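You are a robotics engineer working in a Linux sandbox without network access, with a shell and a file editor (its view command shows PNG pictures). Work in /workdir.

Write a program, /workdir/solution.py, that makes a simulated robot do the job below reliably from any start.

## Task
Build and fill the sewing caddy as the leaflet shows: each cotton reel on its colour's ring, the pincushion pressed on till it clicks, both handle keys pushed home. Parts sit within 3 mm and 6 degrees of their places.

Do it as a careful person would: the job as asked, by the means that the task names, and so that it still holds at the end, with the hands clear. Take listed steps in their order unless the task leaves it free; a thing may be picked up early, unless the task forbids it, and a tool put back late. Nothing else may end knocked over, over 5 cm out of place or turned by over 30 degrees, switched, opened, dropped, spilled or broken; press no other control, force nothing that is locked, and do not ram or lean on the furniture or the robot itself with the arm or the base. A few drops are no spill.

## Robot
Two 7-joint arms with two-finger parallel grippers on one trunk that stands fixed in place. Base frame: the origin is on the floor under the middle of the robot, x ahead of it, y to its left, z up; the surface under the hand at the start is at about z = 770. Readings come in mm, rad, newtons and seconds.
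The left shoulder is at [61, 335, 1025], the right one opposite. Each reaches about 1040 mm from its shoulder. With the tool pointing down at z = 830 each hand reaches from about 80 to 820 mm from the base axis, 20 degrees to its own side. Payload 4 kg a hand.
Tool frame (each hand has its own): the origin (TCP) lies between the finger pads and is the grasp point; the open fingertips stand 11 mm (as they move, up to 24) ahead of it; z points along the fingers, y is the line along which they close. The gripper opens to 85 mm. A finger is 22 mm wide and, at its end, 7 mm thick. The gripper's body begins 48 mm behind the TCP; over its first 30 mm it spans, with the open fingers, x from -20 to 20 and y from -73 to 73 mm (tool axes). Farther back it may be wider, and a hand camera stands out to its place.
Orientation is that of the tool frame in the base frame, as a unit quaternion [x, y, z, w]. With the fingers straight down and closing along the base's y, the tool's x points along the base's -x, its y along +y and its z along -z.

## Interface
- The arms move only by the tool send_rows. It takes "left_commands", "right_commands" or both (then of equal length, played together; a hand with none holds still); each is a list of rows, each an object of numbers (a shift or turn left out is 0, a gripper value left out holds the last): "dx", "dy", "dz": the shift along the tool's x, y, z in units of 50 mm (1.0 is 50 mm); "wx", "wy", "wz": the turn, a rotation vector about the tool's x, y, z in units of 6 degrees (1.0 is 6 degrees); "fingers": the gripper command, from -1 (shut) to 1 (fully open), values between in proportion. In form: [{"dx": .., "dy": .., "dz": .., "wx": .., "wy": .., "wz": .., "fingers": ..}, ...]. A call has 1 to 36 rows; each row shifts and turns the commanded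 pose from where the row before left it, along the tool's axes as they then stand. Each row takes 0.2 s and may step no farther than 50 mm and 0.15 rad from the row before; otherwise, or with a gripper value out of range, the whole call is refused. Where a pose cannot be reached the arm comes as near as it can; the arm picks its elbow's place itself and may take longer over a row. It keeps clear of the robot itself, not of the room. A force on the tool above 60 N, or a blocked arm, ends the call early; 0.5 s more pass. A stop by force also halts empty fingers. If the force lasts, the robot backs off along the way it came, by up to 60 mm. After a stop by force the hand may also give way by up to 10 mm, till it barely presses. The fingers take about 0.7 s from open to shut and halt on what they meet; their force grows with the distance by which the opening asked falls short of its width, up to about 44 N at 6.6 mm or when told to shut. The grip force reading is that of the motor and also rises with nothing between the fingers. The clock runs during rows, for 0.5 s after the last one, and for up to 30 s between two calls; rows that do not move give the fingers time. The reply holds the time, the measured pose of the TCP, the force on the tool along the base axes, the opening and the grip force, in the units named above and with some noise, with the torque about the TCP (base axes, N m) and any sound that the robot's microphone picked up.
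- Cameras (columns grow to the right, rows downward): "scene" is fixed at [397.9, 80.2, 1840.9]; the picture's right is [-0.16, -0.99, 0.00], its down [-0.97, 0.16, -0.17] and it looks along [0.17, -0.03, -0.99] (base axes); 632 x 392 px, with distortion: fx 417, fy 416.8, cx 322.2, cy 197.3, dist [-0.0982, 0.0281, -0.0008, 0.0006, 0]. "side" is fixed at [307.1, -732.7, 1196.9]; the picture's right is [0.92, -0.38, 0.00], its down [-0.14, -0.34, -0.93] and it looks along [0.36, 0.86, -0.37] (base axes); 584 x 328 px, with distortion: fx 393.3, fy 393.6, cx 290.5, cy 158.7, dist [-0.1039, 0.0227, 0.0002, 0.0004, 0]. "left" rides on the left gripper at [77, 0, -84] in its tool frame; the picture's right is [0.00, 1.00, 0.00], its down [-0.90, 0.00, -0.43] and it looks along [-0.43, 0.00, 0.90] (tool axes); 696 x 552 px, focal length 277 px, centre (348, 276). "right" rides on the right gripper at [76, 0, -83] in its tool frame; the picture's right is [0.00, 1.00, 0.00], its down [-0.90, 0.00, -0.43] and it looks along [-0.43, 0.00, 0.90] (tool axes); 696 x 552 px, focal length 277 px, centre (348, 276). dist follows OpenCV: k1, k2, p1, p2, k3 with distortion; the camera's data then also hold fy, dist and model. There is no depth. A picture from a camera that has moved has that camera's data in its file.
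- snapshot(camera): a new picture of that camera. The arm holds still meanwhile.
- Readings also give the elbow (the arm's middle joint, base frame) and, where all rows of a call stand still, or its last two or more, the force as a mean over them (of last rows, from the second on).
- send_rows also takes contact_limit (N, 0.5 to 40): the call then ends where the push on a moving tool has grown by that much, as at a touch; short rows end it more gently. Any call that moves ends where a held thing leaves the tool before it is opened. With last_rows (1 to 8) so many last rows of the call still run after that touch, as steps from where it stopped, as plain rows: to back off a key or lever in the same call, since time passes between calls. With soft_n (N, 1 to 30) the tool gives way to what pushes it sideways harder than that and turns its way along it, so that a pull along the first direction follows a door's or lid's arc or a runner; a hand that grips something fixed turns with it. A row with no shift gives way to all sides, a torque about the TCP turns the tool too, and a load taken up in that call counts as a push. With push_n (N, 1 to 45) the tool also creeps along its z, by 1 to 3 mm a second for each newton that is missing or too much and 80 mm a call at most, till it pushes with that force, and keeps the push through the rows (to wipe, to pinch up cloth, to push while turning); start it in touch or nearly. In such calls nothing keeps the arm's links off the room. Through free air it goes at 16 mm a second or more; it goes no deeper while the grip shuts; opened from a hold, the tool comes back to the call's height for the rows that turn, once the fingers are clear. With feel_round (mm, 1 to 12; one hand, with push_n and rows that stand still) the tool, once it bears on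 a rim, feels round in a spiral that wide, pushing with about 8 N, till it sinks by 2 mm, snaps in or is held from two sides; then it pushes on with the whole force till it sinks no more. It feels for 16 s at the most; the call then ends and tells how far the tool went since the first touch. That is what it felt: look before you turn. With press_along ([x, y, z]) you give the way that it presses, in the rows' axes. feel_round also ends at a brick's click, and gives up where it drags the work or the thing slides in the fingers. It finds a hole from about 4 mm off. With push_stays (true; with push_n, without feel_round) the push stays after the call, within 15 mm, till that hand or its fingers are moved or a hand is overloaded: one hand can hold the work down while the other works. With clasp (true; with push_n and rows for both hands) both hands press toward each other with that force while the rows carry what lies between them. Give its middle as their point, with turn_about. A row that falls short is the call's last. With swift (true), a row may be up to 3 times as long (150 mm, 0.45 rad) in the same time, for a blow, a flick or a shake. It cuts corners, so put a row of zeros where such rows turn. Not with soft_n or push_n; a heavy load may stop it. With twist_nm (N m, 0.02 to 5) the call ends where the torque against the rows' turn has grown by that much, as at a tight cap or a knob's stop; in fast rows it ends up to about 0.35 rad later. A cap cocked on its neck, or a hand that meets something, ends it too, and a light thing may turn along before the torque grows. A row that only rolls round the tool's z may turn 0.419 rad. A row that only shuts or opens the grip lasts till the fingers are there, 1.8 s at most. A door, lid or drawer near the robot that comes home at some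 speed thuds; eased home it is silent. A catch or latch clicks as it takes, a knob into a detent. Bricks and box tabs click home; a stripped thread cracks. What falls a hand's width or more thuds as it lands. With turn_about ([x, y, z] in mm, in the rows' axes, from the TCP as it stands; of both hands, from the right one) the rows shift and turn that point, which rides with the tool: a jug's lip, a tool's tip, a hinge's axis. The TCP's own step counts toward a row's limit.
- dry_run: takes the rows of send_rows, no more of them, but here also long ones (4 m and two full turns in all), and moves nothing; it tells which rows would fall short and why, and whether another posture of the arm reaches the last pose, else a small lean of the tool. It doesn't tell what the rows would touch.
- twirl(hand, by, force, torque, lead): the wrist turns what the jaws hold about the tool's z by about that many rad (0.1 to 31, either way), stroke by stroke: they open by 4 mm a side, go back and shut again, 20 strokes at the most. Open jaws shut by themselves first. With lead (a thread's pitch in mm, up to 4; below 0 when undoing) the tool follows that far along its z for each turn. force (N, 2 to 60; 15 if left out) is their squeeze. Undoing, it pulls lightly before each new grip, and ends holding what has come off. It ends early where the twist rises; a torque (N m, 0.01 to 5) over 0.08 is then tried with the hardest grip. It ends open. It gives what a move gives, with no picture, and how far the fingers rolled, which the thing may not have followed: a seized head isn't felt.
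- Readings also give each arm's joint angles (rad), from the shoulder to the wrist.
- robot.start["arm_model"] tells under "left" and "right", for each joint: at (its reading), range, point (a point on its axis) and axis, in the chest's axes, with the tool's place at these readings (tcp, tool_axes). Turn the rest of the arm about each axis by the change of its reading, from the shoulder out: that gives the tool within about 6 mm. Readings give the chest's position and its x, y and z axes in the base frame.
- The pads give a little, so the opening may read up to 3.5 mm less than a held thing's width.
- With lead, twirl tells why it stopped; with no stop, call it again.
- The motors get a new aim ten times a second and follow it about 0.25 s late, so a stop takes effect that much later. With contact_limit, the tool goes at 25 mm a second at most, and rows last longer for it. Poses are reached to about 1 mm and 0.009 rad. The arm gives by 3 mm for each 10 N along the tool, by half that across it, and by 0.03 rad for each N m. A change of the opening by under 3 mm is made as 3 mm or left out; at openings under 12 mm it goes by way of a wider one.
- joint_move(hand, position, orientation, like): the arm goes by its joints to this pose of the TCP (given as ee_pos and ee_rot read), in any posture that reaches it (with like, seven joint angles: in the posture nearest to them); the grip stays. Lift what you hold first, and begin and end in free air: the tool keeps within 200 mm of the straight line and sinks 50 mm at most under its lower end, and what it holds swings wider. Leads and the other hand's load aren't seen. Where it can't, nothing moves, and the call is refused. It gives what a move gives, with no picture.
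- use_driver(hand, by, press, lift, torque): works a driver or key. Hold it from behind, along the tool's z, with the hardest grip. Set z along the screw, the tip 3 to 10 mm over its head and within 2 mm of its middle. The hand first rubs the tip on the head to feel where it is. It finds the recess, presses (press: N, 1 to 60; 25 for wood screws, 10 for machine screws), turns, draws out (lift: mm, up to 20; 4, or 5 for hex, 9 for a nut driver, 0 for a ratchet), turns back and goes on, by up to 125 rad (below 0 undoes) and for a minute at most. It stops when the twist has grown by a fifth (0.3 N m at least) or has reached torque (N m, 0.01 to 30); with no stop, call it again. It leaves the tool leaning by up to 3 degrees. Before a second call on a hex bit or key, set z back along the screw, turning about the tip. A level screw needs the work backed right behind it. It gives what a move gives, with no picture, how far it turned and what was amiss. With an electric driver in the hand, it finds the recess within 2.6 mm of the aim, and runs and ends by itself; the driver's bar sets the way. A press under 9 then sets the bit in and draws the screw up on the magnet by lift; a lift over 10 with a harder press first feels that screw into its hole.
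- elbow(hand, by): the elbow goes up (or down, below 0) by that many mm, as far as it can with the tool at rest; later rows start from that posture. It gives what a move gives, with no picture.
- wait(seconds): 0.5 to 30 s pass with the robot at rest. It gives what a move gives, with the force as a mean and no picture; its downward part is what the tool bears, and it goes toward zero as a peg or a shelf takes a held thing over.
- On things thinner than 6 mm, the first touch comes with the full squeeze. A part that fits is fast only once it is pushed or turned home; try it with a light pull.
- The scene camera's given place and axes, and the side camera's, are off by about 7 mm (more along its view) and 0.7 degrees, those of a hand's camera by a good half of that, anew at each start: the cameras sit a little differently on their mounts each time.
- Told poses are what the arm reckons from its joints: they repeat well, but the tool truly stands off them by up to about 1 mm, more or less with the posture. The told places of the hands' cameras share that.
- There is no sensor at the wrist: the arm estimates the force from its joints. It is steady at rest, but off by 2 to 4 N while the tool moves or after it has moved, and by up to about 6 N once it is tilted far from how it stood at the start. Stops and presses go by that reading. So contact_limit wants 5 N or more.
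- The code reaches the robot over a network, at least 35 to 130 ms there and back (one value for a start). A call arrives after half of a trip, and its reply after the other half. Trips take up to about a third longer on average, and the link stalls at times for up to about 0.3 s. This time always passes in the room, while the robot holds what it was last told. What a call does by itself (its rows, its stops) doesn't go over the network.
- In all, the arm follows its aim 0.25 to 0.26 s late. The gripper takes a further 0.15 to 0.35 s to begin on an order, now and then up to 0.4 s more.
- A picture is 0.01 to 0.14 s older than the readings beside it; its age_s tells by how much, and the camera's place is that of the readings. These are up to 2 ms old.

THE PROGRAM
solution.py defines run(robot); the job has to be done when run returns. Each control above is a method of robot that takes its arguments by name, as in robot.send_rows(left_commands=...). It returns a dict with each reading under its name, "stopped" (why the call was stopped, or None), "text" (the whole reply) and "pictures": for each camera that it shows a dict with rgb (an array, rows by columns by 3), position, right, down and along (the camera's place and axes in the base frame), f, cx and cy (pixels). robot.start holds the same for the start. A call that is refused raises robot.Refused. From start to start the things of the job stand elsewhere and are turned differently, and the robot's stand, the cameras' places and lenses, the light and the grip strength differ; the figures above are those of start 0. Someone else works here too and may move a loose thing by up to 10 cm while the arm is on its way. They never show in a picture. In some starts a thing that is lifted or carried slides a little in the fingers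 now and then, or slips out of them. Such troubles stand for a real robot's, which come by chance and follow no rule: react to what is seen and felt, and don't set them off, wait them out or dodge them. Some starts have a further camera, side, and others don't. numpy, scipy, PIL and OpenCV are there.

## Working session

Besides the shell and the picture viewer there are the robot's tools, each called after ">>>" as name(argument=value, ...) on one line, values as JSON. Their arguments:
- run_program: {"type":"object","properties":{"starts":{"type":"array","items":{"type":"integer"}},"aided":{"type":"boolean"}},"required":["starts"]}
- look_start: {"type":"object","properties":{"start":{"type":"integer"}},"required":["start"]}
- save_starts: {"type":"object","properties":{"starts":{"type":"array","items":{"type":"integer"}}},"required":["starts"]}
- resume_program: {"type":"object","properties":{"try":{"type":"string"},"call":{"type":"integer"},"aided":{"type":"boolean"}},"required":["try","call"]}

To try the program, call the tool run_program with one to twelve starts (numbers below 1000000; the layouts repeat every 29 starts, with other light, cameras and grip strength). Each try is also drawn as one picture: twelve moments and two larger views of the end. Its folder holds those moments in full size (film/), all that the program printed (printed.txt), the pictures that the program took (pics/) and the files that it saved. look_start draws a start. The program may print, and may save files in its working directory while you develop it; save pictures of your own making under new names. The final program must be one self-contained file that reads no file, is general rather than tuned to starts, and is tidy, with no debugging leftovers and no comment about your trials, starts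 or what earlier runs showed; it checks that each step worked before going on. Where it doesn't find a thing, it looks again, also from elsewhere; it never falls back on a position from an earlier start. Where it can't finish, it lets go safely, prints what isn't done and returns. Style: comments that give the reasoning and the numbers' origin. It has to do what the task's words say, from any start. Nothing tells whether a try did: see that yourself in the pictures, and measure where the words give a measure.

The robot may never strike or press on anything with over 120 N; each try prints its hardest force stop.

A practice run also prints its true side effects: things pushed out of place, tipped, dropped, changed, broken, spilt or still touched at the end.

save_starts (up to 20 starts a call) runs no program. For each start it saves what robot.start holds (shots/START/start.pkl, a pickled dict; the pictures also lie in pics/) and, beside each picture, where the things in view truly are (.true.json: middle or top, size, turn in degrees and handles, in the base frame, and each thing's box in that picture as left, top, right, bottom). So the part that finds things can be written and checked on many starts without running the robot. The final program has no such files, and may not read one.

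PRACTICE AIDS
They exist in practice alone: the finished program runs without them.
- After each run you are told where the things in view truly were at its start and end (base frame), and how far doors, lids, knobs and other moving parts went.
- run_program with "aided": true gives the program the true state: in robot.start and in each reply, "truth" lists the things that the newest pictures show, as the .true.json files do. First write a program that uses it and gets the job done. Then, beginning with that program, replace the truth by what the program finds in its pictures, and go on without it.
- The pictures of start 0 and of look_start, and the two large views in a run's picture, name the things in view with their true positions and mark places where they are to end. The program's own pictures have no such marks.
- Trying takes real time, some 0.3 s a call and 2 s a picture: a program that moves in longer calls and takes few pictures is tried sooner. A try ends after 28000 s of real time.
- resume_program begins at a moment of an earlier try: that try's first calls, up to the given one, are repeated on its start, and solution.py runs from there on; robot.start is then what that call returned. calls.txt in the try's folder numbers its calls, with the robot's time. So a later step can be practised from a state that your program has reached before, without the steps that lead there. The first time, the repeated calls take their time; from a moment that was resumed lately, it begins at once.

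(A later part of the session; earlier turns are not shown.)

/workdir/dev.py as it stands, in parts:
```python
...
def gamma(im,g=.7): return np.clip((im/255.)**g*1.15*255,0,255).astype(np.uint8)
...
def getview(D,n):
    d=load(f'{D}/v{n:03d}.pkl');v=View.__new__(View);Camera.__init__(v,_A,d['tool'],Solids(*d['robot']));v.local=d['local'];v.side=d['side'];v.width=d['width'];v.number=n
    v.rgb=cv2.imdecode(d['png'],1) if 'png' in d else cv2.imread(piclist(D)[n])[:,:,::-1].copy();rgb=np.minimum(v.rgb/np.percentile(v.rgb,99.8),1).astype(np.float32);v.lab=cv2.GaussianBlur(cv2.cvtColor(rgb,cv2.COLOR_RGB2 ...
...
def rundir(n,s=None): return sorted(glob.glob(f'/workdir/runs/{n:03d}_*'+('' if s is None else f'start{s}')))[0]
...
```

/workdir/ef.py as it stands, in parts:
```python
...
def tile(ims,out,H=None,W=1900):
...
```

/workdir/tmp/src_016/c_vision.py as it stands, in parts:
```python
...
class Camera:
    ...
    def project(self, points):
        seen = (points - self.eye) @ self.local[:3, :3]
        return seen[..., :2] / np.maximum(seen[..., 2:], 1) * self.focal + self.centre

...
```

```bash
cd /workdir && grep -n "def inverse" -A8 src/a_geometry.py; W=190 ./L 17 57 'TROUBLE|SPOT|plan|=====|DROPP|line_up|DOWN|blocker|hunt|CHECK|PRESS' | sed -n '14,62p'
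```

```text
46:def inverse(pose):
47-    back = np.eye(4)
48-    back[:3, :3] = pose[:3, :3].T
49-    back[:3, 3] = -pose[:3, :3].T @ pose[:3, 3]
50-    return back
51-
52-
53-def carry(pose, points):
54-    return np.asarray(points, float) @ pose[:3, :3].T + pose[:3, 3]
103:DOWN divider 1 [-0.01  0.17  0.8 ] short 0
105:PRESSED divider 9 0.7 [-2.3  1.5  9.7]
110:CHECK divider [0.64/64, 0.81/63] (0.03 -0.03 -0.03 | -0.21 -0.15 -0.18)
111:===== ribbon spool
112:plan ribbon spool right tilt 5 w 44.4 cost 1.3 head -9 
127:DROPPING ribbon spool 3
131:TROUBLE the ribbon spool slipped out of the right hand call 89
141:SPOT ribbon spool 14.8 0.66/252 (433.29 -371.52 781.98 | 6.26 0.01 -0.02) 0 None
142:plan ribbon spool right tilt 0 w 44.4 cost 2.3 head -4 
161:line_up ribbon spool base (558.73 31.49 806.37 | -134.92 -0.09 -0.01) [0.90/304, 0.79/595] held (0.46 -0.13 -0.02 | 1.43 -0.00 0.05) [0.55/86, 0.56/60]
167:DOWN ribbon spool 1 [ 0.5  -0.38  6.91] short 8
172:CHECK ribbon spool [0.65/50, 0.74/87] (0.43 0.05 0.05 | -0.00 -0.44 0.23)
173:===== thimble
174:plan thimble right tilt 5 w 19 cost 0.4 head -19 
188:DROPPING thimble 1
192:TROUBLE the thimble slipped out of the right hand call 130
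210:SPOT thimble 3.0 0.04/126 (483.03 -308.90 880.93 | -19.02 -0.33 0.08) 0 None
223:SPOT thimble 3.0 0.04/126 (483.03 -308.90 880.93 | -19.02 -0.33 0.08) 0 None
239:SPOT thimble 6.1 0.49/127 (482.76 -308.82 806.09 | -79.05 0.33 0.27) 0 reel rack
240:plan thimble right tilt 5 w 19 cost 0.4 head 31 
258:line_up thimble base (558.58 31.46 806.34 | -134.86 -0.03 0.06) [0.86/366, 0.75/614] held (-0.30 0.51 -0.09 | -0.14 -0.00 -0.01) [0.77/30, 0.61/20]
262:DOWN thimble 1 [ 0.33 -0.35  0.11] short 0
264:PRESSED thimble 9 -0.28 [-4.8 -4.6 10.6]
269:CHECK thimble [0.58/23, 0.68/48] (-0.42 0.47 -0.11 | 0.00 -0.09 0.06)
270:===== pincushion
271:plan pincushion left tilt 10 w 43 cost 1.4 head -59 
286:DROPPING pincushion 2
290:TROUBLE the pincushion slipped out of the left hand call 176
305:SPOT pincushion 8.8 0.57/174 (478.63 -119.52 801.93 | 7.86 -1.16 2.22) 0 None
306:plan pincushion right tilt 7 w 43 cost 1.6 head 38 
326:line_up pincushion base (558.65 31.60 806.37 | -134.90 -0.06 -0.04) [0.81/280, 0.73/430] held (-0.16 0.89 -0.10 | 2.18 0.00 -0.08) [0.37/74, 0.55/44]
329:DOWN pincushion 1 [ 0.31  0.84 17.04] short 0
331:TROUBLE the pincushion met something over its seat call 201
336:line_up pincushion base (558.62 31.60 806.58 | -134.96 -0.10 -0.05) [0.80/268, 0.74/429] held (0.19 -0.01 0.05 | 0.88 0.00 -0.05) [0.35/71, 0.50/46]
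341:DOWN pincushion 2 [ 2.8   2.67 16.74] short 0
343:TROUBLE the pincushion met something over its seat call 209
347:line_up pincushion base (558.88 31.76 806.30 | -134.82 -0.08 -0.06) [0.81/266, 0.74/432] held (0.04 -0.54 0.01 | 3.42 0.00 -0.07) [0.39/77, 0.50/45]
350:DOWN pincushion 3 [ 0.47 -0.29 17.35] short 0
352:TROUBLE the pincushion met something over its seat call 215
356:line_up pincushion base (558.65 31.66 806.56 | -134.91 -0.06 -0.06) [0.81/257, 0.74/416] held (0.33 -0.03 0.05 | 1.98 -0.02 -0.12) [0.38/77, 0.50/48]
359:DOWN pincushion 4 [ 0.64 -0.16 16.98] short 0
361:TROUBLE the pincushion met something over its seat call 221
368:line_up pincushion base (558.65 31.66 806.56 | -134.91 -0.06 -0.06) [0.28/42, 0.64/279] held (-0.10 0.05 -0.26 | 3.86 -0.01 -0.11) [0.60/75, 0.38/50]
372:line_up pincushion base (558.65 31.66 806.56 | -134.91 -0.06 -0.06) [0.26/41, 0.61/525] held (-0.12 0.15 0.03 | 0.31 -0.03 -0.09) [0.61/75, 0.45/55]
377:line_up pincushion base (558.65 31.66 806.56 | -134.91 -0.06 -0.06) [0.22/37, 0.60/262] held (0.28 -0.26 0.02 | 0.26 -0.02 -0.05) [0.61/75, 0.38/51]
381:line_up pincushion base (558.65 31.66 806.56 | -134.91 -0.06 -0.06) [0.22/37, 0.62/514] held (-0.20 0.20 0.00 | -0.24 -0.02 -0.06) [0.61/75, 0.45/57]
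386:plan pincushion right tilt 10 w 43 cost 1.0 head 60 
393:TROUBLE the pincushion isn't where it was call 245
417:SPOT pincushion 11.8 0.62/249 (419.53 242.81 790.29 | 1.64 5.57 3.35) 2 None
```

```bash
cd /workdir && cat src/e_steps.py
```

```text
# ---------------------------------------------------------------- the leaflet's steps

@dataclass(eq=False)
class Grasp:
    pose: np.ndarray    # of the tool, in the frame of what it holds
    width: float
    cost: float = 0.0
    low: float = math.inf    # the fingertips' height over the foot of what it holds
    play: float = 10.0       # how much wider than the part the fingers come down
    final: bool = True       # whether it will do for seating the part


def grasps(headings, width, low, depth, at=(0, 0), cost=0.0, tilts=range(-40, 51, 5), **more):
    """Grasps with the fingertips' lowest corner at height low.

    The pads lie over the point at with the spot that is depth behind their tips.
    """
    found = []
    for heading, tilt in itertools.product(headings, tilts):
        # A pad is 22 mm wide, so a tilt lowers one of its corners.
        height = low + depth * math.cos(math.radians(tilt)) + 11 * abs(math.sin(math.radians(tilt)))
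        pose = tool(heading, tilt, (*at, height)) @ frame(z=depth - fingertip(width))
        found.append(Grasp(pose, width, cost, low, **more))
    return found


class Rest:
    """A way for a part to stand or lie on a flat top, and the grasps that it then offers."""

    def __init__(self, pose, period, offered, steady=True):
        self.pose = pose        # of the part, in a frame on that top
        self.period = period    # turned about the vertical by this much, it is the same again
        self.steady = steady    # whether it can be set down so
        self.alike = [inverse(pose) @ frame(yaw=yaw) @ pose for yaw in range(0, 360, period)]
        self.grasps = [replace(grasp, pose=inverse(pose) @ grasp.pose) for grasp in offered]


ROUND = 10    # the period of round things: fine enough to choose a heading for the hand


def standing(period, offered, steady=True):
    return Rest(frame(), period, offered, steady)


def fallen(shape, turn, period, low, across, spots=(0,), endwise=None):
    """The part turned over, with its middle above the origin.

    It offers grasps across its y, where it is so wide, at the spots along its x.  Against a
    wall, a grasp from end to end may serve, or one with the fingers barely open.
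    """
    pose = turn @ frame(*-shape.middle)
    pose[2, 3] -= carry(pose, shape.skin)[:, 2].min()
    corner = carry(pose, shape.skin).max(0)
    offers = [((0, 180), across, spot, abs(spot - spots[0]) / 20) for spot in spots]
    offers += [((90, -90), endwise, 0, 6)] if endwise else []
    offered = []
    for (headings, width, spot, cost), play in itertools.product(offers, (10, 4)):
        pad = np.array([(x, 0, fingertip(width) - back) for x in range(-11, 12) for back in range(12)])
        # A hand that leans one way as it takes the part and the other way as it lets go turns it
        # through a right angle.  Only a corner of each pad then touches, and must not miss.
        for grasp in grasps(headings, width, low, 3, (spot, 0), cost + 10 - play, range(-50, 61, 5), play=play):
            points = carry(grasp.pose, pad)
            touch, inner = points[points[:, 2] < corner[2]].mean(0), np.maximum(corner - 4, 0)
            offered.append(replace(grasp, pose=shifted(grasp.pose, (np.clip(touch, -inner, inner) - touch) * [1, 1, 0])))
    return Rest(pose, period, offered)


@dataclass(eq=False)
class Kind:
    shape: Shape
    travel: float    # from where the part meets its hole or post to where it is home
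    shorts: tuple    # how far before that it may be let go, if the fingers have no room
    rests: list      # as in the caddy first, then the fewer quarter turns from that the earlier


TOPPLED, UPSIDE_DOWN = frame(pitch=90), frame(pitch=180)
KINDS = {
    "divider": Kind(DIVIDER, 19, (0, 5, 10), [
        standing(180, grasps([90], 5, 21.5, 7) + grasps([90], 5, 21.5, 7, (0, -18), cost=3)
                 + grasps([0], 73, 21.5, 6, cost=8), steady=False),
        fallen(DIVIDER, TOPPLED, 180, 0.8, 73, (9, 0), 36)]),
    "ribbon spool": Kind(RIBBON, 30, (8, 12, 18), [
        standing(ROUND, grasps([0], 44.4, 10, 4)),
        fallen(RIBBON, TOPPLED, 180, 12, 44.4, (6, 0), 24)]),
    "thimble": Kind(THIMBLE, 15, (0, 4, 8), [
        standing(ROUND, grasps([0], 19, 4, 8)),
        fallen(THIMBLE, frame(pitch=96), 360, 1.5, 19, (0,), 23),
        fallen(THIMBLE, UPSIDE_DOWN, ROUND, 10, 20)]),
    "pincushion": Kind(CUSHION, 7.5, (0, 3), [
        standing(ROUND, grasps([0], 43, 18, 3)),
        fallen(CUSHION, TOPPLED, 360, 11, 43, (-2, -9), 43),
        fallen(CUSHION, UPSIDE_DOWN, ROUND, 20, 43)]),
    "pin": Kind(PIN, 23.5, (0, 6, 12), [
        standing(ROUND, grasps([0], 6, 54, 14), steady=False),
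        fallen(PIN, TOPPLED, 180, 0.5, 6, (26, 36, 14, 2))]),
    "reel": Kind(REEL, 61.5, (0, 15, 30), [
        standing(ROUND, grasps([0], 30, 30, 9) + grasps([0], 30, 37, 6, cost=3)),
        fallen(REEL, TOPPLED, 180, 5, 30, (20, 0), 52)]),
    "upright": Kind(UPRIGHT, 26, (0, 10), [
        standing(180, grasps([90], 12, 98, 14) + grasps([0], 32, 92, 12, cost=2)),
        fallen(UPRIGHT, TOPPLED, 360, 1.2, 32, (25, 0, -30, -62)),
        fallen(UPRIGHT, TOPPLED @ frame(yaw=90), 360, 6, 12, (25, 0, -30, -62))]),
    "handle bar": Kind(BAR, 31, (0,), [
        standing(180, grasps([0], 34, -4, 8) + grasps([0], 34, 1, 6, cost=2) + [
            grasp for x in (-138, -100, -50, 50, 100, 138)
            for grasp in grasps([0], 34, 1, 6, (x, 0), abs(x) / 10, (0, 15, 30), final=False)])]),
    "key": Kind(KEY, 24, (12, 15, 18), [
        standing(360, grasps([0, 180], 16, 2.5, 4, (-2, 0))),
        fallen(KEY, frame(pitch=-90), 360, 1.2, 16, (0, -4), 15),
        fallen(KEY, frame(roll=90), 360, 1.2, 15, (-12, -8)),
        fallen(KEY, frame(roll=-90), 360, 1.2, 15, (-12, -8)),
        fallen(KEY, frame(roll=180), 360, 1.2, 16, (-12, -8))]),
}


class Part(Thing):
    """A part of the kit, with its seat: the pose in the base's frame in which it is home."""

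    def __init__(self, name, rack, place, seat):
        self.kind = KINDS[name]
        super().__init__(name, self.kind.shape, place, rack)
        self.seat, self.rest = seat, self.kind.rests[0]
        self.done = False
        self.clicked = False
        self.berth = rack, place
        self.origin = None    # its pose and rest when a hand last went for it
        self.target = None    # where it is being carried
        self.attempts = 0     # how often it has been offered to its seat in the present grasp
        self.phantoms = []    # poses in which it seemed to be, but the fingers didn't find it
        self.tint = None      # a reel's colour

    def lose(self):
        """Its whereabouts are unknown from now on; its pose is where it was last."""
        self.put(self.pose, None)
        self.known = self.done = False

    def pivot(self):
        """A frame in the part's middle whose z is up as the part rests."""
        pivot = inverse(self.rest.pose)
        pivot[:3, 3] = self.shape.middle
        return pivot

    def short_of(self, goal, short):
        """The pose so far before the goal: a key goes home along its shank, all else straight down."""
        return shifted(goal, -short * goal[:3, 0] if self.shape is KEY else short * UP)


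def kit(reel_rack, wood_rack):
    """The leaflet's steps in their order, with each part where its rack has a place for it."""
    return [
        [Part("divider", wood_rack, frame(x, -5, -12), frame(side * SLOT_X, POST_Y, -19))
         for x, side in ((-10, 1), (-70, -1))],
        *[[Part(name, reel_rack, frame(x, -95), frame(post, POST_Y, POCKET_FLOOR))]
          for name, x, post in (("ribbon spool", 72, 71), ("thimble", 0, 0), ("pincushion", -72, -71))],
        [Part("pin", reel_rack, frame(42 * k, 100, -19), frame(x, RING_Y, -23.5))
         for k, x in zip(range(-2, 3), RING_X)],
        [Part("reel", reel_rack, frame(*place), frame(x, RING_Y))
         for place, x in zip(((0, -25), (-36, 35), (72, -25), (-72, -25), (36, 35)), RING_X)],
        [Part("upright", wood_rack, frame(x, 85, -20), frame(side * MORTISE_X, 0, -26))
         for x, side in ((-10, 1), (-70, -1))],
        [Part("handle bar", wood_rack, frame(68, 0, 10, 90), frame(z=SHOULDER_Z))],
        # A key is home when its head meets the tenon: half a tenon and half a head before its middle.
        [Part("key", wood_rack, frame(x, -104, 0, 90), frame(yaw=yaw) @ frame(MORTISE_X - 14, 0, SHOULDER_Z + 12))
         for x, yaw in ((-10, 0), (-70, 180))]]
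```

```bash
cd /workdir && W=170 ./L 17 57 'TROUBLE|SPOT|plan|=====|DROPP|line_up|DOWN|blocker|hunt|CHECK|PRESS' | sed -n '63,100p'; ./L 17 57 'spot pinc' | head -8; cat v4.py v5.py; sed -n 1,200p src/b_kit.py | grep -n "CUSHION" -A8 | head -40
```

```text
418:plan pincushion right tilt 56 w 43 cost 13.8 head 132 RELAY
435:line_up pincushion base (558.65 31.66 806.56 | -134.91 -0.06 -0.06) [0.40/106, 0.73/261] held (0.62 -1.39 -0.25 | 1.75 -0.05 -0.07) [0.60/61, 0.41/27]
438:line_up pincushion base (558.65 31.66 806.56 | -134.91 -0.06 -0.06) [0.12/106, 0.74/261] held (0.44 -0.54 -0.16 | -0.12 -0.02 -0.03) [0.55/61, 0.52/25]
443:plan pincushion left tilt -30 w 43 cost 24.5 head -90 
463:line_up pincushion base (558.59 31.50 806.09 | -134.88 0.33 0.04) [0.88/534, 0.87/530] held (0.55 -0.42 -0.31 | 1.08 -0.12 -0.08) [0.53/81, 0.55/51]
469:DOWN pincushion 1 [0.28 0.11 2.18] short 0
471:PRESSED pincushion 20 1.94 [-7.7  2.1 19.7]
473:PRESSED pincushion 27 1.03 [-10.2   3.2  27.5]
478:CHECK pincushion [0.41/53, 0.65/91] (-0.32 -0.11 2.05 | 0.00 0.28 -0.01)
485:CHECK pincushion [0.48/81, 0.56/81] (-0.12 0.21 3.34 | -0.00 0.11 0.17)
486:TROUBLE the pincushion won't go home call 303
487:plan pincushion right tilt 10 w 43 cost 1.0 head 35 
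505:hunt base 0.13/343 (565.95 27.46 807.36 | -132.58 0.02 -0.04)
506:hunt base 0.27/480 (559.51 14.97 805.07 | -133.10 0.05 0.08)
509:hunt base 0.43/497 (562.85 23.60 807.26 | -132.08 -0.02 0.03)
513:hunt base 0.12/881 (587.40 276.93 806.45 | 88.03 0.00 -0.01)
516:hunt base 0.24/644 (910.72 -139.69 806.21 | 87.29 -0.05 -0.02)
519:hunt base 0.13/800 (603.98 377.39 807.31 | 87.79 -0.01 0.00)
520:TROUBLE the base is nowhere to be seen call 326
525:hunt base 0.12/324 (566.35 34.23 805.88 | -146.94 -0.01 0.01)
526:hunt base 0.20/591 (548.83 39.17 806.79 | -152.96 0.17 0.01)
529:hunt base 0.37/581 (552.75 45.77 808.49 | -151.77 0.09 -0.05)
533:hunt base 0.12/852 (594.92 272.96 803.76 | 93.68 0.12 0.00)
536:hunt base 0.24/651 (909.36 -142.27 806.68 | 87.20 -0.01 0.03)
539:hunt base 0.11/551 (679.33 372.57 805.49 | -93.64 0.03 -0.00)
540:TROUBLE the base is nowhere to be seen call 339
543:TROUBLE the pincushion slipped out of the right hand call 341
544:===== pincushion
554:SPOT pincushion 3.0 0.06/255 (583.10 108.50 903.12 | 44.90 -0.28 0.22) 0 None
557:SPOT pincushion 3.0 0.06/255 (583.10 108.50 903.12 | 44.90 -0.28 0.22) 0 None
568:SPOT pincushion 3.0 0.06/219 (583.10 108.50 903.12 | 44.90 -0.28 0.22) 0 None
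571:SPOT pincushion 3.0 0.06/219 (583.10 108.50 903.12 | 44.90 -0.28 0.22) 0 None
584:SPOT pincushion 3.0 0.08/257 (583.10 108.50 903.12 | 44.90 -0.28 0.22) 0 None
593:SPOT pincushion 3.0 0.08/257 (583.10 108.50 903.12 | 44.90 -0.28 0.22) 0 None
601:SPOT pincushion 3.0 0.03/159 (583.10 108.50 903.12 | 44.90 -0.28 0.22) 0 None
609:SPOT pincushion 3.0 0.03/159 (583.10 108.50 903.12 | 44.90 -0.28 0.22) 0 None
616:SPOT pincushion 3.0 0.16/129 (583.10 108.50 903.12 | 44.90 -0.28 0.22) 0 None
627:SPOT pincushion 3.0 0.16/129 (583.10 108.50 903.12 | 44.90 -0.28 0.22) 0 None
298:   spot pincushion 0.44/165 5.1 gap -1.3 0  None (484.36 -120.33 791.76 | 7.89 -0.01 -0.00)
299:   spot pincushion 0.52/176 7.2 gap 1.2 0 lean None (479.57 -119.98 806.63 | 7.00 0.45 3.48)
300:   spot pincushion 0.55/175 8.4 gap 1.3 0 lean None (480.17 -120.38 810.13 | 7.42 1.77 3.93)
301:   spot pincushion 0.57/174 8.8 gap 1.4 0 lean None (478.63 -119.52 801.93 | 7.86 -1.16 2.22)
302:   spot pincushion 0.55/175 8.3 gap 0.2 2  None (479.49 -119.48 791.94 | 11.79 -0.01 0.02)
303:   spot pincushion 0.56/171 8.0 gap 1.1 2 lean None (479.56 -119.28 793.26 | 7.70 0.55 2.75)
304:   spot pincushion 0.57/173 8.3 gap 1.2 2 lean None (479.77 -119.56 794.84 | 0.06 1.21 2.17)
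401:   spot pincushion 0.60/249 11.7 gap 12.8 0 lean None (421.12 241.83 805.34 | 7.69 0.78 2.29)
# v4.py RUN START x y z views... : crops round a point
from dev import *
D=rundir(int(sys.argv[1]),int(sys.argv[2]));P=np.array(sys.argv[3:6],float);ims=[]
for n in sys.argv[6:]:
    v=getview(D,int(n));u=np.clip(v.project(P),60,v.size-60).astype(int)
    im=cv2.resize(gamma(v.rgb[u[1]-60:u[1]+60,u[0]-60:u[0]+60,::-1]),None,fx=3.5,fy=3.5,interpolation=cv2.INTER_CUBIC);ims.append(im)
tile(ims,'tmp/o.png',W=1300)
# v5.py RUN START LINE ... : the first view of the look that ends before that log line, round the part
import dev
from dev import *
ims=[];a=list(map(int,sys.argv[1:]))
for r,s,line in zip(a[::3],a[1::3],a[2::3]):
    L=open(rundir(r,s)+'/log.txt').read().split('\n')[:line]
    for n in [int(l.split()[1]) for l in L if l.startswith('   view')][::-1]:
        try: j,V,p=getjob(rundir(r,s),n);break
        except FileNotFoundError: pass
    print(r,s,'state',n,p.name);v=V[1 if len(V)>1 else 0];p.known=True
    im=overlay(v,v.rgb,[p],j.things,s=2,pad=60);ims.append(im)
tile(ims,'tmp/o.png',W=1500)
95:CUSHION = Shape(cylinder(19.5, 0, 2) + cylinder(21.4, 0.8, 24.5) + cylinder(18, 24, 38) + cylinder(10, 37, 43.5),
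96-                [circle(21.4, 0.8), circle(21.4, 24.5), circle(4.4, 0)], [(21.4, 0.8, 21.4, 24.5)], [(21, 14.2, 30)])
97-# Only its rounded ends tell how far along a pin lies, so their outlines count twice.
98-PIN = Shape(cylinder(3, 1.2, 83.8), [np.empty((0, 6))], [(3, 2, 3, 83)], [(2.8, 1.3, 1.3), (2.8, 1.3, 83.7)] * 2)
99-REEL = Shape(cylinder(15, 0.5, 5) + cylinder(13.7, 0, 52) + cylinder(15, 47, 51.5),
100-             [circle(*ring) for ring in ((15, 0.8), (13.7, 5), (13.7, 47), (15, 51.2), (5.5, 0), (5.5, 52))],
101-             [(13.7, 5, 13.7, 47)])
102-# Where to read the colour of a ring, round a reel's seat, and that of a reel's thread.
103-RING, THREAD = circle(16.4, 0)[:, :3], np.vstack([circle(13.8, z)[:, :3] for z in (15, 28)])
```

```bash
cd /workdir && W=210 ./R 17 57 464 504; python3 v4.py 17 57 479 -119 795 $(sed -n 290,305p runs/017_start57/log.txt | grep view | awk '{print $2}')
```

```text
 . 287 l 1 c8 [584.6 121.7 834.3] err [ 0.2 -0.4 0.3] 0.28 F [-4.2 0. 2.1] w 42.8 39.7 room 1 elb 64 q [-0.3 1.1 -0.3 1.5 -0.9 1.1 2.4] t 591.8 1283 
 . 288 l 1 c8 [584.1 123.1 829.7] err [-0.3 1. -0.3] 0.46 F [-3.5 -0.8 2.4] w 42.8 39.1 room -0 elb 64 q [-0.3 1.1 -0.3 1.5 -0.9 1.1 2.4] t 592.5 1285 
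 . 289 l 1 c8 [584.5 121.6 829.9] err [ 0.1 -0.5 -0.1] 0.48 F [-3.7 -1.2 1.9] w 42.8 39.3 room -0 elb 64 q [-0.3 1.1 -0.3 1.5 -0.9 1.1 2.4] t 593.3 1286 
 . 290 l 1 c8 [584.5 121.7 829.8] err [ 0.1 -0.4 -0.2] 0.21 F [-4.2 -1. 2.1] w 42.8 39.4 room 0 elb 65 q [-0.3 1.1 -0.3 1.5 -0.9 1.1 2.4] t 594.1 1288 
 . 291 l 7 c6 [584.7 122.3 821.6] err [0.3 0.2 3.1] 0.22 F [-5.2 -0.2 7.4] w 42.8 40.0 room -1 elb 66 q [-0.3 1.1 -0.3 1.5 -0.9 1.1 2.4] t 596.1 1293 
DOWN pincushion 1 [0.28 0.11 2.18] short 0
 . 292 l 4 {'push_n': 20} [584.6 122.4 821.2] F [-7.7 2.1 19.7] w 42.8 39.6 room -2 elb 66 q [-0.3 1.1 -0.3 1.4 -0.9 1.1 2.4] t 597.5 1297 
PRESSED pincushion 20 1.94 [-7.7 2.1 19.7]
 . 293 l 4 {'push_n': 27} [584.5 122.4 820.3] F [-10.2 3.2 27.5] w 42.8 39.7 room -2 elb 66 q [-0.3 1.1 -0.3 1.4 -0.9 1.1 2.4] t 598.9 1301 ['heard: snap']
PRESSED pincushion 27 1.03 [-10.2 3.2 27.5]
 . 294 l 1 [584.5 122.4 820.3] F [-4.9 -1.3 3.4] w 49.6 0.0 room -1 elb 67 q [-0.3 1.1 -0.3 1.4 -0.9 1.1 2.4] t 600.9 1306 
 . 295 l 6 [583.7 122.1 852.1] err [ -0.8 -0.3 -13.8] 0.34 F [-3.8 -0.7 1.5] w 49.6 0.0 room 4 elb 66 q [-0.3 1. -0.3 1.5 -0.9 1.1 2.4] t 602.7 1309 
 view 89 right
 view 90 left
CHECK pincushion [0.41/53, 0.65/91] (-0.32 -0.11 2.05 | 0.00 0.28 -0.01)
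 . 298 l 17 [579.2 108.7 876.9] err [ 0.4 -0.4 0.1] 0.30 F [ 0.5 -0.2 0.4] w 0.0 32.0 room 90 elb 108 q [ 0.8 0.7 0.7 1.6 -0.6 0.9 0.5] t 607.2 1320 
 . 299 l 0 {'elbow': 108} [579.7 109.1 876.9] F [ 0.6 -1.4 1.3] w 0.0 32.3 room 90 elb 10 q [ 0.5 0.6 0.1 1.5 -0.1 0.8 0.1] t 609.2 1323 
 . 300 l 11 c7 [578.8 109.8 858.3] err [-0. 0.7 1.6] 0.40 F [-0.4 -1.1 5.2] w 0.0 30.2 room 80 elb 9 q [ 0.5 0.7 0.1 1.6 -0.1 0.7 0.1] t 612.0 1328 
 . 301 l 3 [578.5 108.7 879.9] err [-0.3 -0.4 -1.9] 0.23 F [-1.1 -0.9 0.2] w 0.0 32.2 room 93 elb 10 q [ 0.5 0.6 0.1 1.5 -0.1 0.8 0.1] t 613.1 1331 
 view 91 right
 view 92 left
CHECK pincushion [0.48/81, 0.56/81] (-0.12 0.21 3.34 | -0.00 0.11 0.17)
TROUBLE the pincushion won't go home call 303
plan pincushion right tilt 10 w 43 cost 1.0 head 35 
 . 304 l 10 [ 459.6 430.3 1038.9] err [-0.4 0.4 -1.1] 0.26 F [ 0.7 -1.6 1. ] w 0.0 32.1 room 64 elb 24 q [ 0. 0.3 0.4 1.6 -0.1 1.3 0.1] t 616.5 1341 
 . 305 r 10 [522.8 63.2 921.9] err [ 0.2 -0.4 0.1] 0.31 F [ 0.1 -0.2 -1. ] w 53.2 0.1 room 97 elb 104 q [ 0.4 0.8 -0.6 1.3 0.5 1.1 -0.5] t 619.1 1345 
 . 306 r 0 {'elbow': 104} [523.2 64.1 921.3] F [ 0.2 0.4 -1.3] w 53.2 0.2 room 97 elb 7 q [ 0.7 0.7 -0. 1.3 0. 1. -0.1] t 621.2 1349 
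 view 93 right
review pincushion 0.66/67 (582.89 107.34 793.80 | 35.00 -0.34 0.02)
 . 308 r 3 [580.7 105.1 871.4] err [ 0.7 -0.2 -0.2] 0.06 F [-0.4 0. -2.8] w 53.2 0.1 room 82 elb 6 q [ 0.7 0.9 -0. 1. 0. 1. -0.1] t 622.6 1353 
 view 94 right
review pincushion 0.46/92 (583.78 107.57 793.77 | 37.06 -0.35 0.01)
 . 310 r 4 c10 [580.9 105.5 839.8] err [-0. 0.1 0.2] 0.21 F [-0.3 1.1 -3.4] w 53.2 0.2 room 88 elb 9 q [ 0.7 0.9 -0. 1.1 0. 1. -0.1] t 624.7 1358 
 . 311 r 1 c8 [580.8 105.3 836.1] err [-0.1 -0.1 0.5] 0.33 F [-0.3 0.2 -2.5] w 53.2 0.0 room 89 elb 9 q [ 0.7 0.9 -0. 1.1 0. 1. -0.1] t 625.5 1360 
 . 312 r 1 [580.6 105.3 835.9] F [-2.2 0.1 -3.6] w 42.0 39.2 room 90 elb 9 q [ 0.7 0.9 -0. 1.1 0. 0.9 -0.1] t 627.2 1364 
GRIP pincushion 42.0 [-0.31 -0.09 0.29]
 . 313 r 6 [581.4 106. 871.7] err [0.8 0.7 0.8] 0.49 F [ 0.2 1.2 -9.8] w 41.6 37.8 room 82 elb 10 q [ 0.7 0.9 -0. 1. 0. 1. -0.1] t 629.0 1369 
 . 314 r 3 [580.2 104.2 854. ] err [ 0. -0.6 -0.1] 0.40 F [-1.2 2.2 -7.9] w 41.6 38.4 room 85 elb 16 q [ 0.7 0.9 -0.1 1.1 0. 1. 0.1] t 630.2 1373 
 . 315 l 18 [550.4 233.7 869.6] err [ 0.5 -0.1 -0.4] 0.17 F [-2.3 -1.4 1.8] w 0.0 31.9 room 13 elb 67 q [-0.5 0.7 -0.3 1.8 -0.9 0.8 2.2] t 634.6 1386 
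 view 95 right
 view 96 left
```

View /workdir/tmp/o.png

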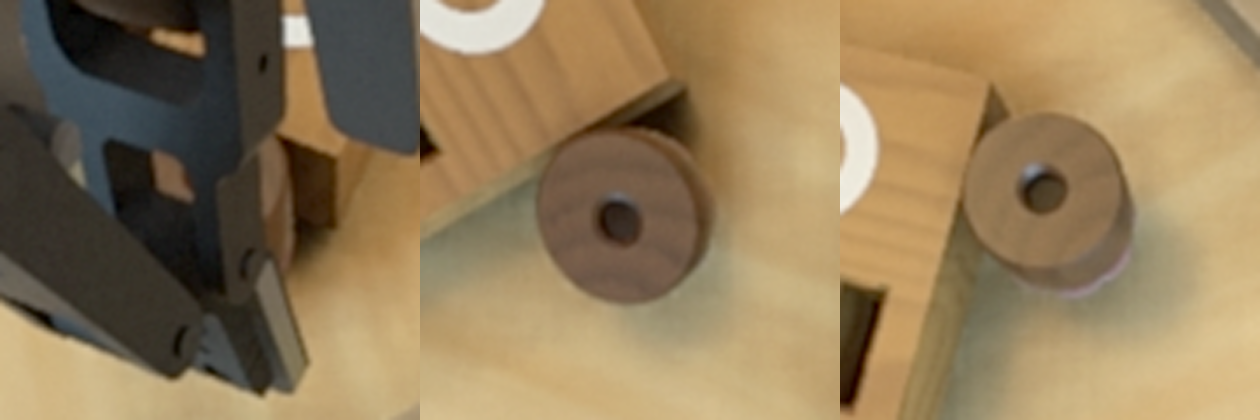

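```bash
cd /workdir && for s in 50 56 62; do echo "--- $s"; W=150 ./L 17 $s 'TROUBLE|SPOT|plan|DROPP|blocker|GRIP|CHECK' | grep -E 'pin |upright|blocker' | awk -v s=$s '{print}' | head -60 | cut -c1-125 | sed 's/  */ /g' | awk 'NR<=60'; done 2>&1 | head -150
```

```text
--- 50
279:plan pin right tilt 25 w 6 cost 1.0 head -19 
293:GRIP pin 5.9 [0.44 0.21 0.1 ]
313:CHECK pin [0.71/27, 0.59/22] (-0.25 -0.04 -3.48 | -0.00 0.16 -0.10)
315:plan pin right tilt 15 w 6 cost 0.2 head 1 
327:GRIP pin 5.9 [0.17 0.32 0.86]
343:CHECK pin [0.82/30, 0.73/46] (-0.28 0.18 -0.71 | -0.00 0.14 -0.18)
345:plan pin right tilt 10 w 6 cost 0.0 head 1 
357:GRIP pin 5.9 [ 0.35 -0.33 0.16]
377:CHECK pin [0.63/28, 0.76/54] (-0.15 0.01 -1.12 | 0.00 -0.05 0.03)
379:plan pin right tilt 10 w 6 cost 0.0 head 1 
391:GRIP pin 5.9 [ 0.06 -0.27 0.29]
393:DROPPING pin 1
397:TROUBLE the pin slipped out of the right hand call 266
407:SPOT pin 3.0 0.02/160 (707.48 -357.67 912.73 | 1.49 0.13 -0.01) 0 None
415:SPOT pin 3.0 0.02/160 (707.48 -357.67 912.73 | 1.49 0.13 -0.01) 0 None
425:SPOT pin 3.0 0.06/132 (707.48 -357.67 912.73 | 1.49 0.13 -0.01) 0 None
442:SPOT pin 3.0 0.06/132 (707.48 -357.67 912.73 | 1.49 0.13 -0.01) 0 None
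453:SPOT pin 3.0 0.02/230 (707.48 -357.67 912.73 | 1.49 0.13 -0.01) 0 None
470:SPOT pin 8.8 0.57/192 (872.23 -281.74 787.88 | 89.86 0.71 0.09) 1 None
471:blocker None
472:TROUBLE no hand can take the pin as it lies call 289
497:SPOT pin 10.5 0.59/212 (872.20 -347.24 789.71 | 90.64 -2.38 0.02) 1 None
498:plan pin right tilt 10 w 6 cost 0.0 head -9 
510:GRIP pin 5.9 [-0.66 -0.45 -0.01]
533:CHECK pin [0.66/29, 0.74/54] (-0.41 0.10 -1.22 | 0.00 0.13 0.51)
535:blocker None
536:TROUBLE no hand can take the pin as it lies call 321
561:SPOT pin 8.7 0.54/212 (870.17 -345.02 797.01 | 91.65 -7.12 -0.05) 1 None
562:blocker None
563:TROUBLE no hand can take the pin as it lies call 330
726:plan upright left tilt 30 w 12 cost 9.9 head -2 
742:GRIP upright 12.1 [-0.27 0.12 0.96]
745:DROPPING upright 9
749:TROUBLE the upright slipped out of the left hand call 449
762:SPOT upright 25.5 0.73/590 (573.35 248.24 821.79 | -96.07 -6.17 -1.29) 1 None
763:plan upright left tilt -29 w 32 cost 10.5 head -96 
776:GRIP upright 32.0 [ 0.07 0.09 -1.84]
800:CHECK upright [0.84/147, 0.46/98] (-0.01 0.01 -0.14 | -0.22 -0.13 0.03)
802:plan upright left tilt 20 w 32 cost 2.9 head 13 
812:GRIP upright 32.0 [-0.57 -0.16 0.32]
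814:DROPPING upright 9
818:TROUBLE the upright slipped out of the left hand call 497
833:SPOT upright 18.5 0.61/522 (707.60 259.56 872.06 | 13.82 0.02 0.07) 0 None
834:plan upright left tilt 25 w 12 cost 2.1 head -76 
844:GRIP upright 12.1 [-0.32 -0.1 -0.32]
863:CHECK upright [0.82/186, 0.37/77] (0.19 0.22 0.16 | -0.29 0.15 -0.21)
--- 56
278:plan pin right tilt 25 w 6 cost 0.9 head -15 
290:GRIP pin 6.0 [-0.67 0.08 -0.01]
292:DROPPING pin 11
296:TROUBLE the pin slipped out of the right hand call 195
311:SPOT pin 10.7 0.60/210 (717.73 -90.88 775.03 | 61.53 0.03 -0.00) 1 None
312:plan pin right tilt -35 w 6 cost 14.4 head -118 
324:GRIP pin 5.6 [ 0.78 -0.71 -2.39]
344:CHECK pin [0.83/48, 0.73/54] (0.02 0.06 -1.15 | 0.00 0.09 -0.20)
346:plan pin right tilt 15 w 6 cost 0.1 head 4 
359:GRIP pin 6.0 [-0.21 0.17 -0.19]
361:DROPPING pin 2
365:TROUBLE the pin slipped out of the right hand call 239
391:SPOT pin 6.6 0.50/134 (747.13 -324.72 814.32 | -75.46 0.80 -0.28) 0 reel rack
392:plan pin right tilt 15 w 6 cost 0.0 head 5 
397:TROUBLE the pin isn't where it was call 248
419:SPOT pin 11.0 0.62/210 (853.36 -298.12 778.62 | 89.96 -1.62 -0.04) 1 None
420:blocker None
421:TROUBLE no hand can take the pin as it lies call 256
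447:SPOT pin 11.0 0.60/214 (854.17 -297.09 780.08 | 89.65 -2.39 0.00) 1 None
448:plan pin right tilt 10 w 6 cost 0.0 head 5 
460:GRIP pin 6.0 [ 0.41 -0.19 -0.26]
477:CHECK pin [0.95/30, 0.63/56] (-0.01 0.09 2.91 | -0.00 -0.09 -0.01)
485:CHECK pin [0.90/46, 0.53/26] (0.28 0.01 -0.89 | 0.00 -0.13 -0.14)
487:plan pin right tilt 10 w 6 cost 0.0 head 5 
499:GRIP pin 6.0 [-0.49 -0.17 0.22]
501:DROPPING pin 10
505:TROUBLE the pin slipped out of the right hand call 301
529:SPOT pin 18.0 0.80/208 (576.60 -74.06 808.92 | 147.13 -0.03 0.00) 1 None
530:plan pin right tilt -50 w 6 cost 16.0 head 147 
544:GRIP pin 5.6 [ 0.14 0.34 -0.47]
548:TROUBLE the pin slipped out of the right hand call 323
566:SPOT pin 18.7 0.80/208 (555.51 -59.73 808.29 | 148.93 -0.00 -0.00) 1 None
567:plan pin right tilt -20 w 6 cost 18.3 head -31 
579:GRIP pin 5.6 [-0.51 -0.32 0.41]
599:CHECK pin [0.73/46, 0.86/52] (0.12 0.03 -1.43 | -0.00 0.00 -0.01)
601:plan pin right tilt 10 w 6 cost 0.0 head 15 
614:GRIP pin 6.0 [ 0.47 -0.04 0.89]
616:DROPPING pin 9
620:TROUBLE the pin slipped out of the right hand call 366
632:SPOT pin 9.6 0.62/128 (589.28 -97.47 823.51 | -137.75 0.81 -0.38) 0 base
635:CHECK pin [0.77/44, 0.66/50] (-0.02 -0.41 -2.91 | 0.00 0.31 -0.71)
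637:blocker None
638:TROUBLE no hand can take the pin as it lies call 375
667:SPOT pin 8.5 0.58/145 (746.19 -324.86 816.88 | -75.32 -0.26 0.13) 0 reel rack
668:plan pin right tilt 15 w 6 cost 0.1 head 5 
680:GRIP pin 6.0 [ 0.04 -0.23 0.41]
699:CHECK pin [0.75/46, 0.55/52] (0.11 0.24 -0.89 | 0.00 -0.10 0.18)
864:plan upright left tilt 25 w 12 cost 1.0 head -4 
877:GRIP upright 12.0 [ 0.63 -0.05 0.97]
896:CHECK upright [0.75/170, 0.33/65] (0.11 0.12 -0.30 | -0.06 -0.13 0.17)
898:plan upright left tilt 20 w 12 cost 1.5 head -5 
910:GRIP upright 12.0 [-0.6 -0.2 0.18]
913:DROPPING upright 3
917:TROUBLE the upright slipped out of the left hand call 545
926:SPOT upright 3.0 0.10/278 (767.14 285.98 920.03 | -99.75 0.19 -0.13) 0 None
929:SPOT upright 3.0 0.10/278 (767.14 285.98 920.03 | -99.75 0.19 -0.13) 0 None
947:SPOT upright 29.0 0.81/552 (750.08 169.71 799.18 | -87.04 18.84 2.46) 1 None
948:plan upright left tilt 11 w 32 cost 8.5 head -88 RELAY
960:GRIP upright 32.0 [ 0.64 -1.01 -6.64]
962:TROUBLE there is no place to put the upright call 571
--- 62
341:plan pin right tilt 25 w 6 cost 1.2 head 37 
354:GRIP pin 5.9 [ 0.2 -0.2 -0.16]
376:CHECK pin [0.85/32, 0.71/22] (-0.33 0.15 -2.89 | -0.00 0.19 -0.14)
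378:plan pin right tilt 20 w 6 cost 0.3 head 7 
391:GRIP pin 5.9 [-0.42 0.16 0.27]
393:DROPPING pin 5
397:TROUBLE the pin slipped out of the right hand call 266
409:SPOT pin 3.0 0.02/182 (698.53 -106.60 888.51 | 16.09 0.01 -0.15) 0 None
420:SPOT pin 5.7 0.60/57 (690.88 124.86 844.83 | -0.00 0.05 -0.33) 0 None
421:plan pin left tilt 10 w 6 cost 0.0 head -20 
432:GRIP pin 5.9 [-0.26 0.04 0.3 ]
469:CHECK pin [0.85/29, 0.60/56] (-0.34 0.24 1.35 | -0.00 0.20 -0.48)
471:plan pin right tilt 10 w 6 cost 0.0 head 7 
486:GRIP pin 5.9 [-0.36 -0.13 -0.11]
505:CHECK pin [0.78/30, 0.45/54] (-0.22 -0.18 -0.69 | -0.00 0.24 -0.52)
507:plan pin right tilt 10 w 6 cost 0.0 head 7 
519:GRIP pin 5.9 [0.42 0.02 0.77]
535:CHECK pin [0.72/31, 0.50/54] (-0.20 -0.08 -0.64 | -0.00 0.17 -0.18)
537:plan pin right tilt 15 w 6 cost 0.0 head -3 
549:GRIP pin 5.9 [0.63 0.09 0.13]
565:CHECK pin [0.67/40, 0.67/48] (-0.10 0.25 -0.44 | 0.00 0.09 0.09)
729:plan upright left tilt 25 w 12 cost 1.0 head 1 
742:GRIP upright 11.9 [0.01 0.2 1.04]
744:DROPPING upright 3
748:TROUBLE the upright slipped out of the left hand call 489
771:SPOT upright 3.0 0.08/293 (764.50 274.69 920.29 | -101.36 0.15 -0.18) 0 None
784:SPOT upright 7.7 0.53/223 (1060.12 311.23 788.93 | -1.16 4.47 -4.87) 2 None
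785:blocker None
786:TROUBLE no hand can take the upright as it lies call 499
797:SPOT upright 3.0 0.22/196 (1060.12 311.23 788.93 | -1.16 4.47 -4.87) 2 None
814:SPOT upright 3.0 0.22/196 (1060.12 311.23 788.93 | -1.16 4.47 -4.87) 2 None
825:SPOT upright 3.0 0.22/127 (1060.12 311.23 788.93 | -1.16 4.47 -4.87) 2 None
838:SPOT upright 3.0 0.22/127 (1060.12 311.23 788.93 | -1.16 4.47 -4.87) 2 None
846:SPOT upright 3.0 0.00/0 (1060.12 311.23 788.93 | -1.16 4.47 -4.87) 2 None
854:SPOT upright 3.0 0.00/0 (1060.12 311.23 788.93 | -1.16 4.47 -4.87) 2 None
862:SPOT upright 3.0 0.00/0 (1060.12 311.23 788.93 | -1.16 4.47 -4.87) 2 None
865:SPOT upright 3.0 0.00/0 (1060.12 311.23 788.93 | -1.16 4.47 -4.87) 2 None
875:SPOT upright 5.6 0.61/53 (770.25 328.86 871.51 | -87.82 0.72 -0.44) 0 wood rack
876:plan upright left tilt 15 w 12 cost 0.4 head 50 
898:SPOT upright 3.0 0.13/490 (770.25 328.86 871.51 | -87.82 0.72 -0.44) 0 wood rack
910:SPOT upright 7.7 0.49/318 (1038.35 302.84 779.97 | 2.52 -3.25 8.08) 1 None
```

```bash
cd /workdir && vs(){ sed -n "$2,$3p" runs/017_start$1/log.txt | grep '^   view' | awk '{print $2}' | head -${4:-3}; }; python3 - <<EOF
from dev import *
ims=[]
for s,P,vs in ((50,(693,-352,828),"$(vs 50 397 407|xargs)"),(62,(857,341,776),"$(vs 62 748 771|xargs)"),(67,(613,-60,799),"$(vs 67 255 266|xargs)")):
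    D=rundir(17,s)
    for n in vs.split():
        v=getview(D,int(n));R=75 if s!=62 else 110;u=np.clip(v.project(np.array(P,float)),R,v.size-R).astype(int)
        ims.append(cv2.resize(gamma(v.rgb[u[1]-R:u[1]+R,u[0]-R:u[0]+R,::-1]),(420,420),interpolation=cv2.INTER_CUBIC))
tile(ims,'tmp/o.png',W=1270)
EOF
grep -h '^leaflet' runs/017_start{50,56,62}/log.txt
```

```text
leaflet 865.0
leaflet 850.0
leaflet 835.0
```

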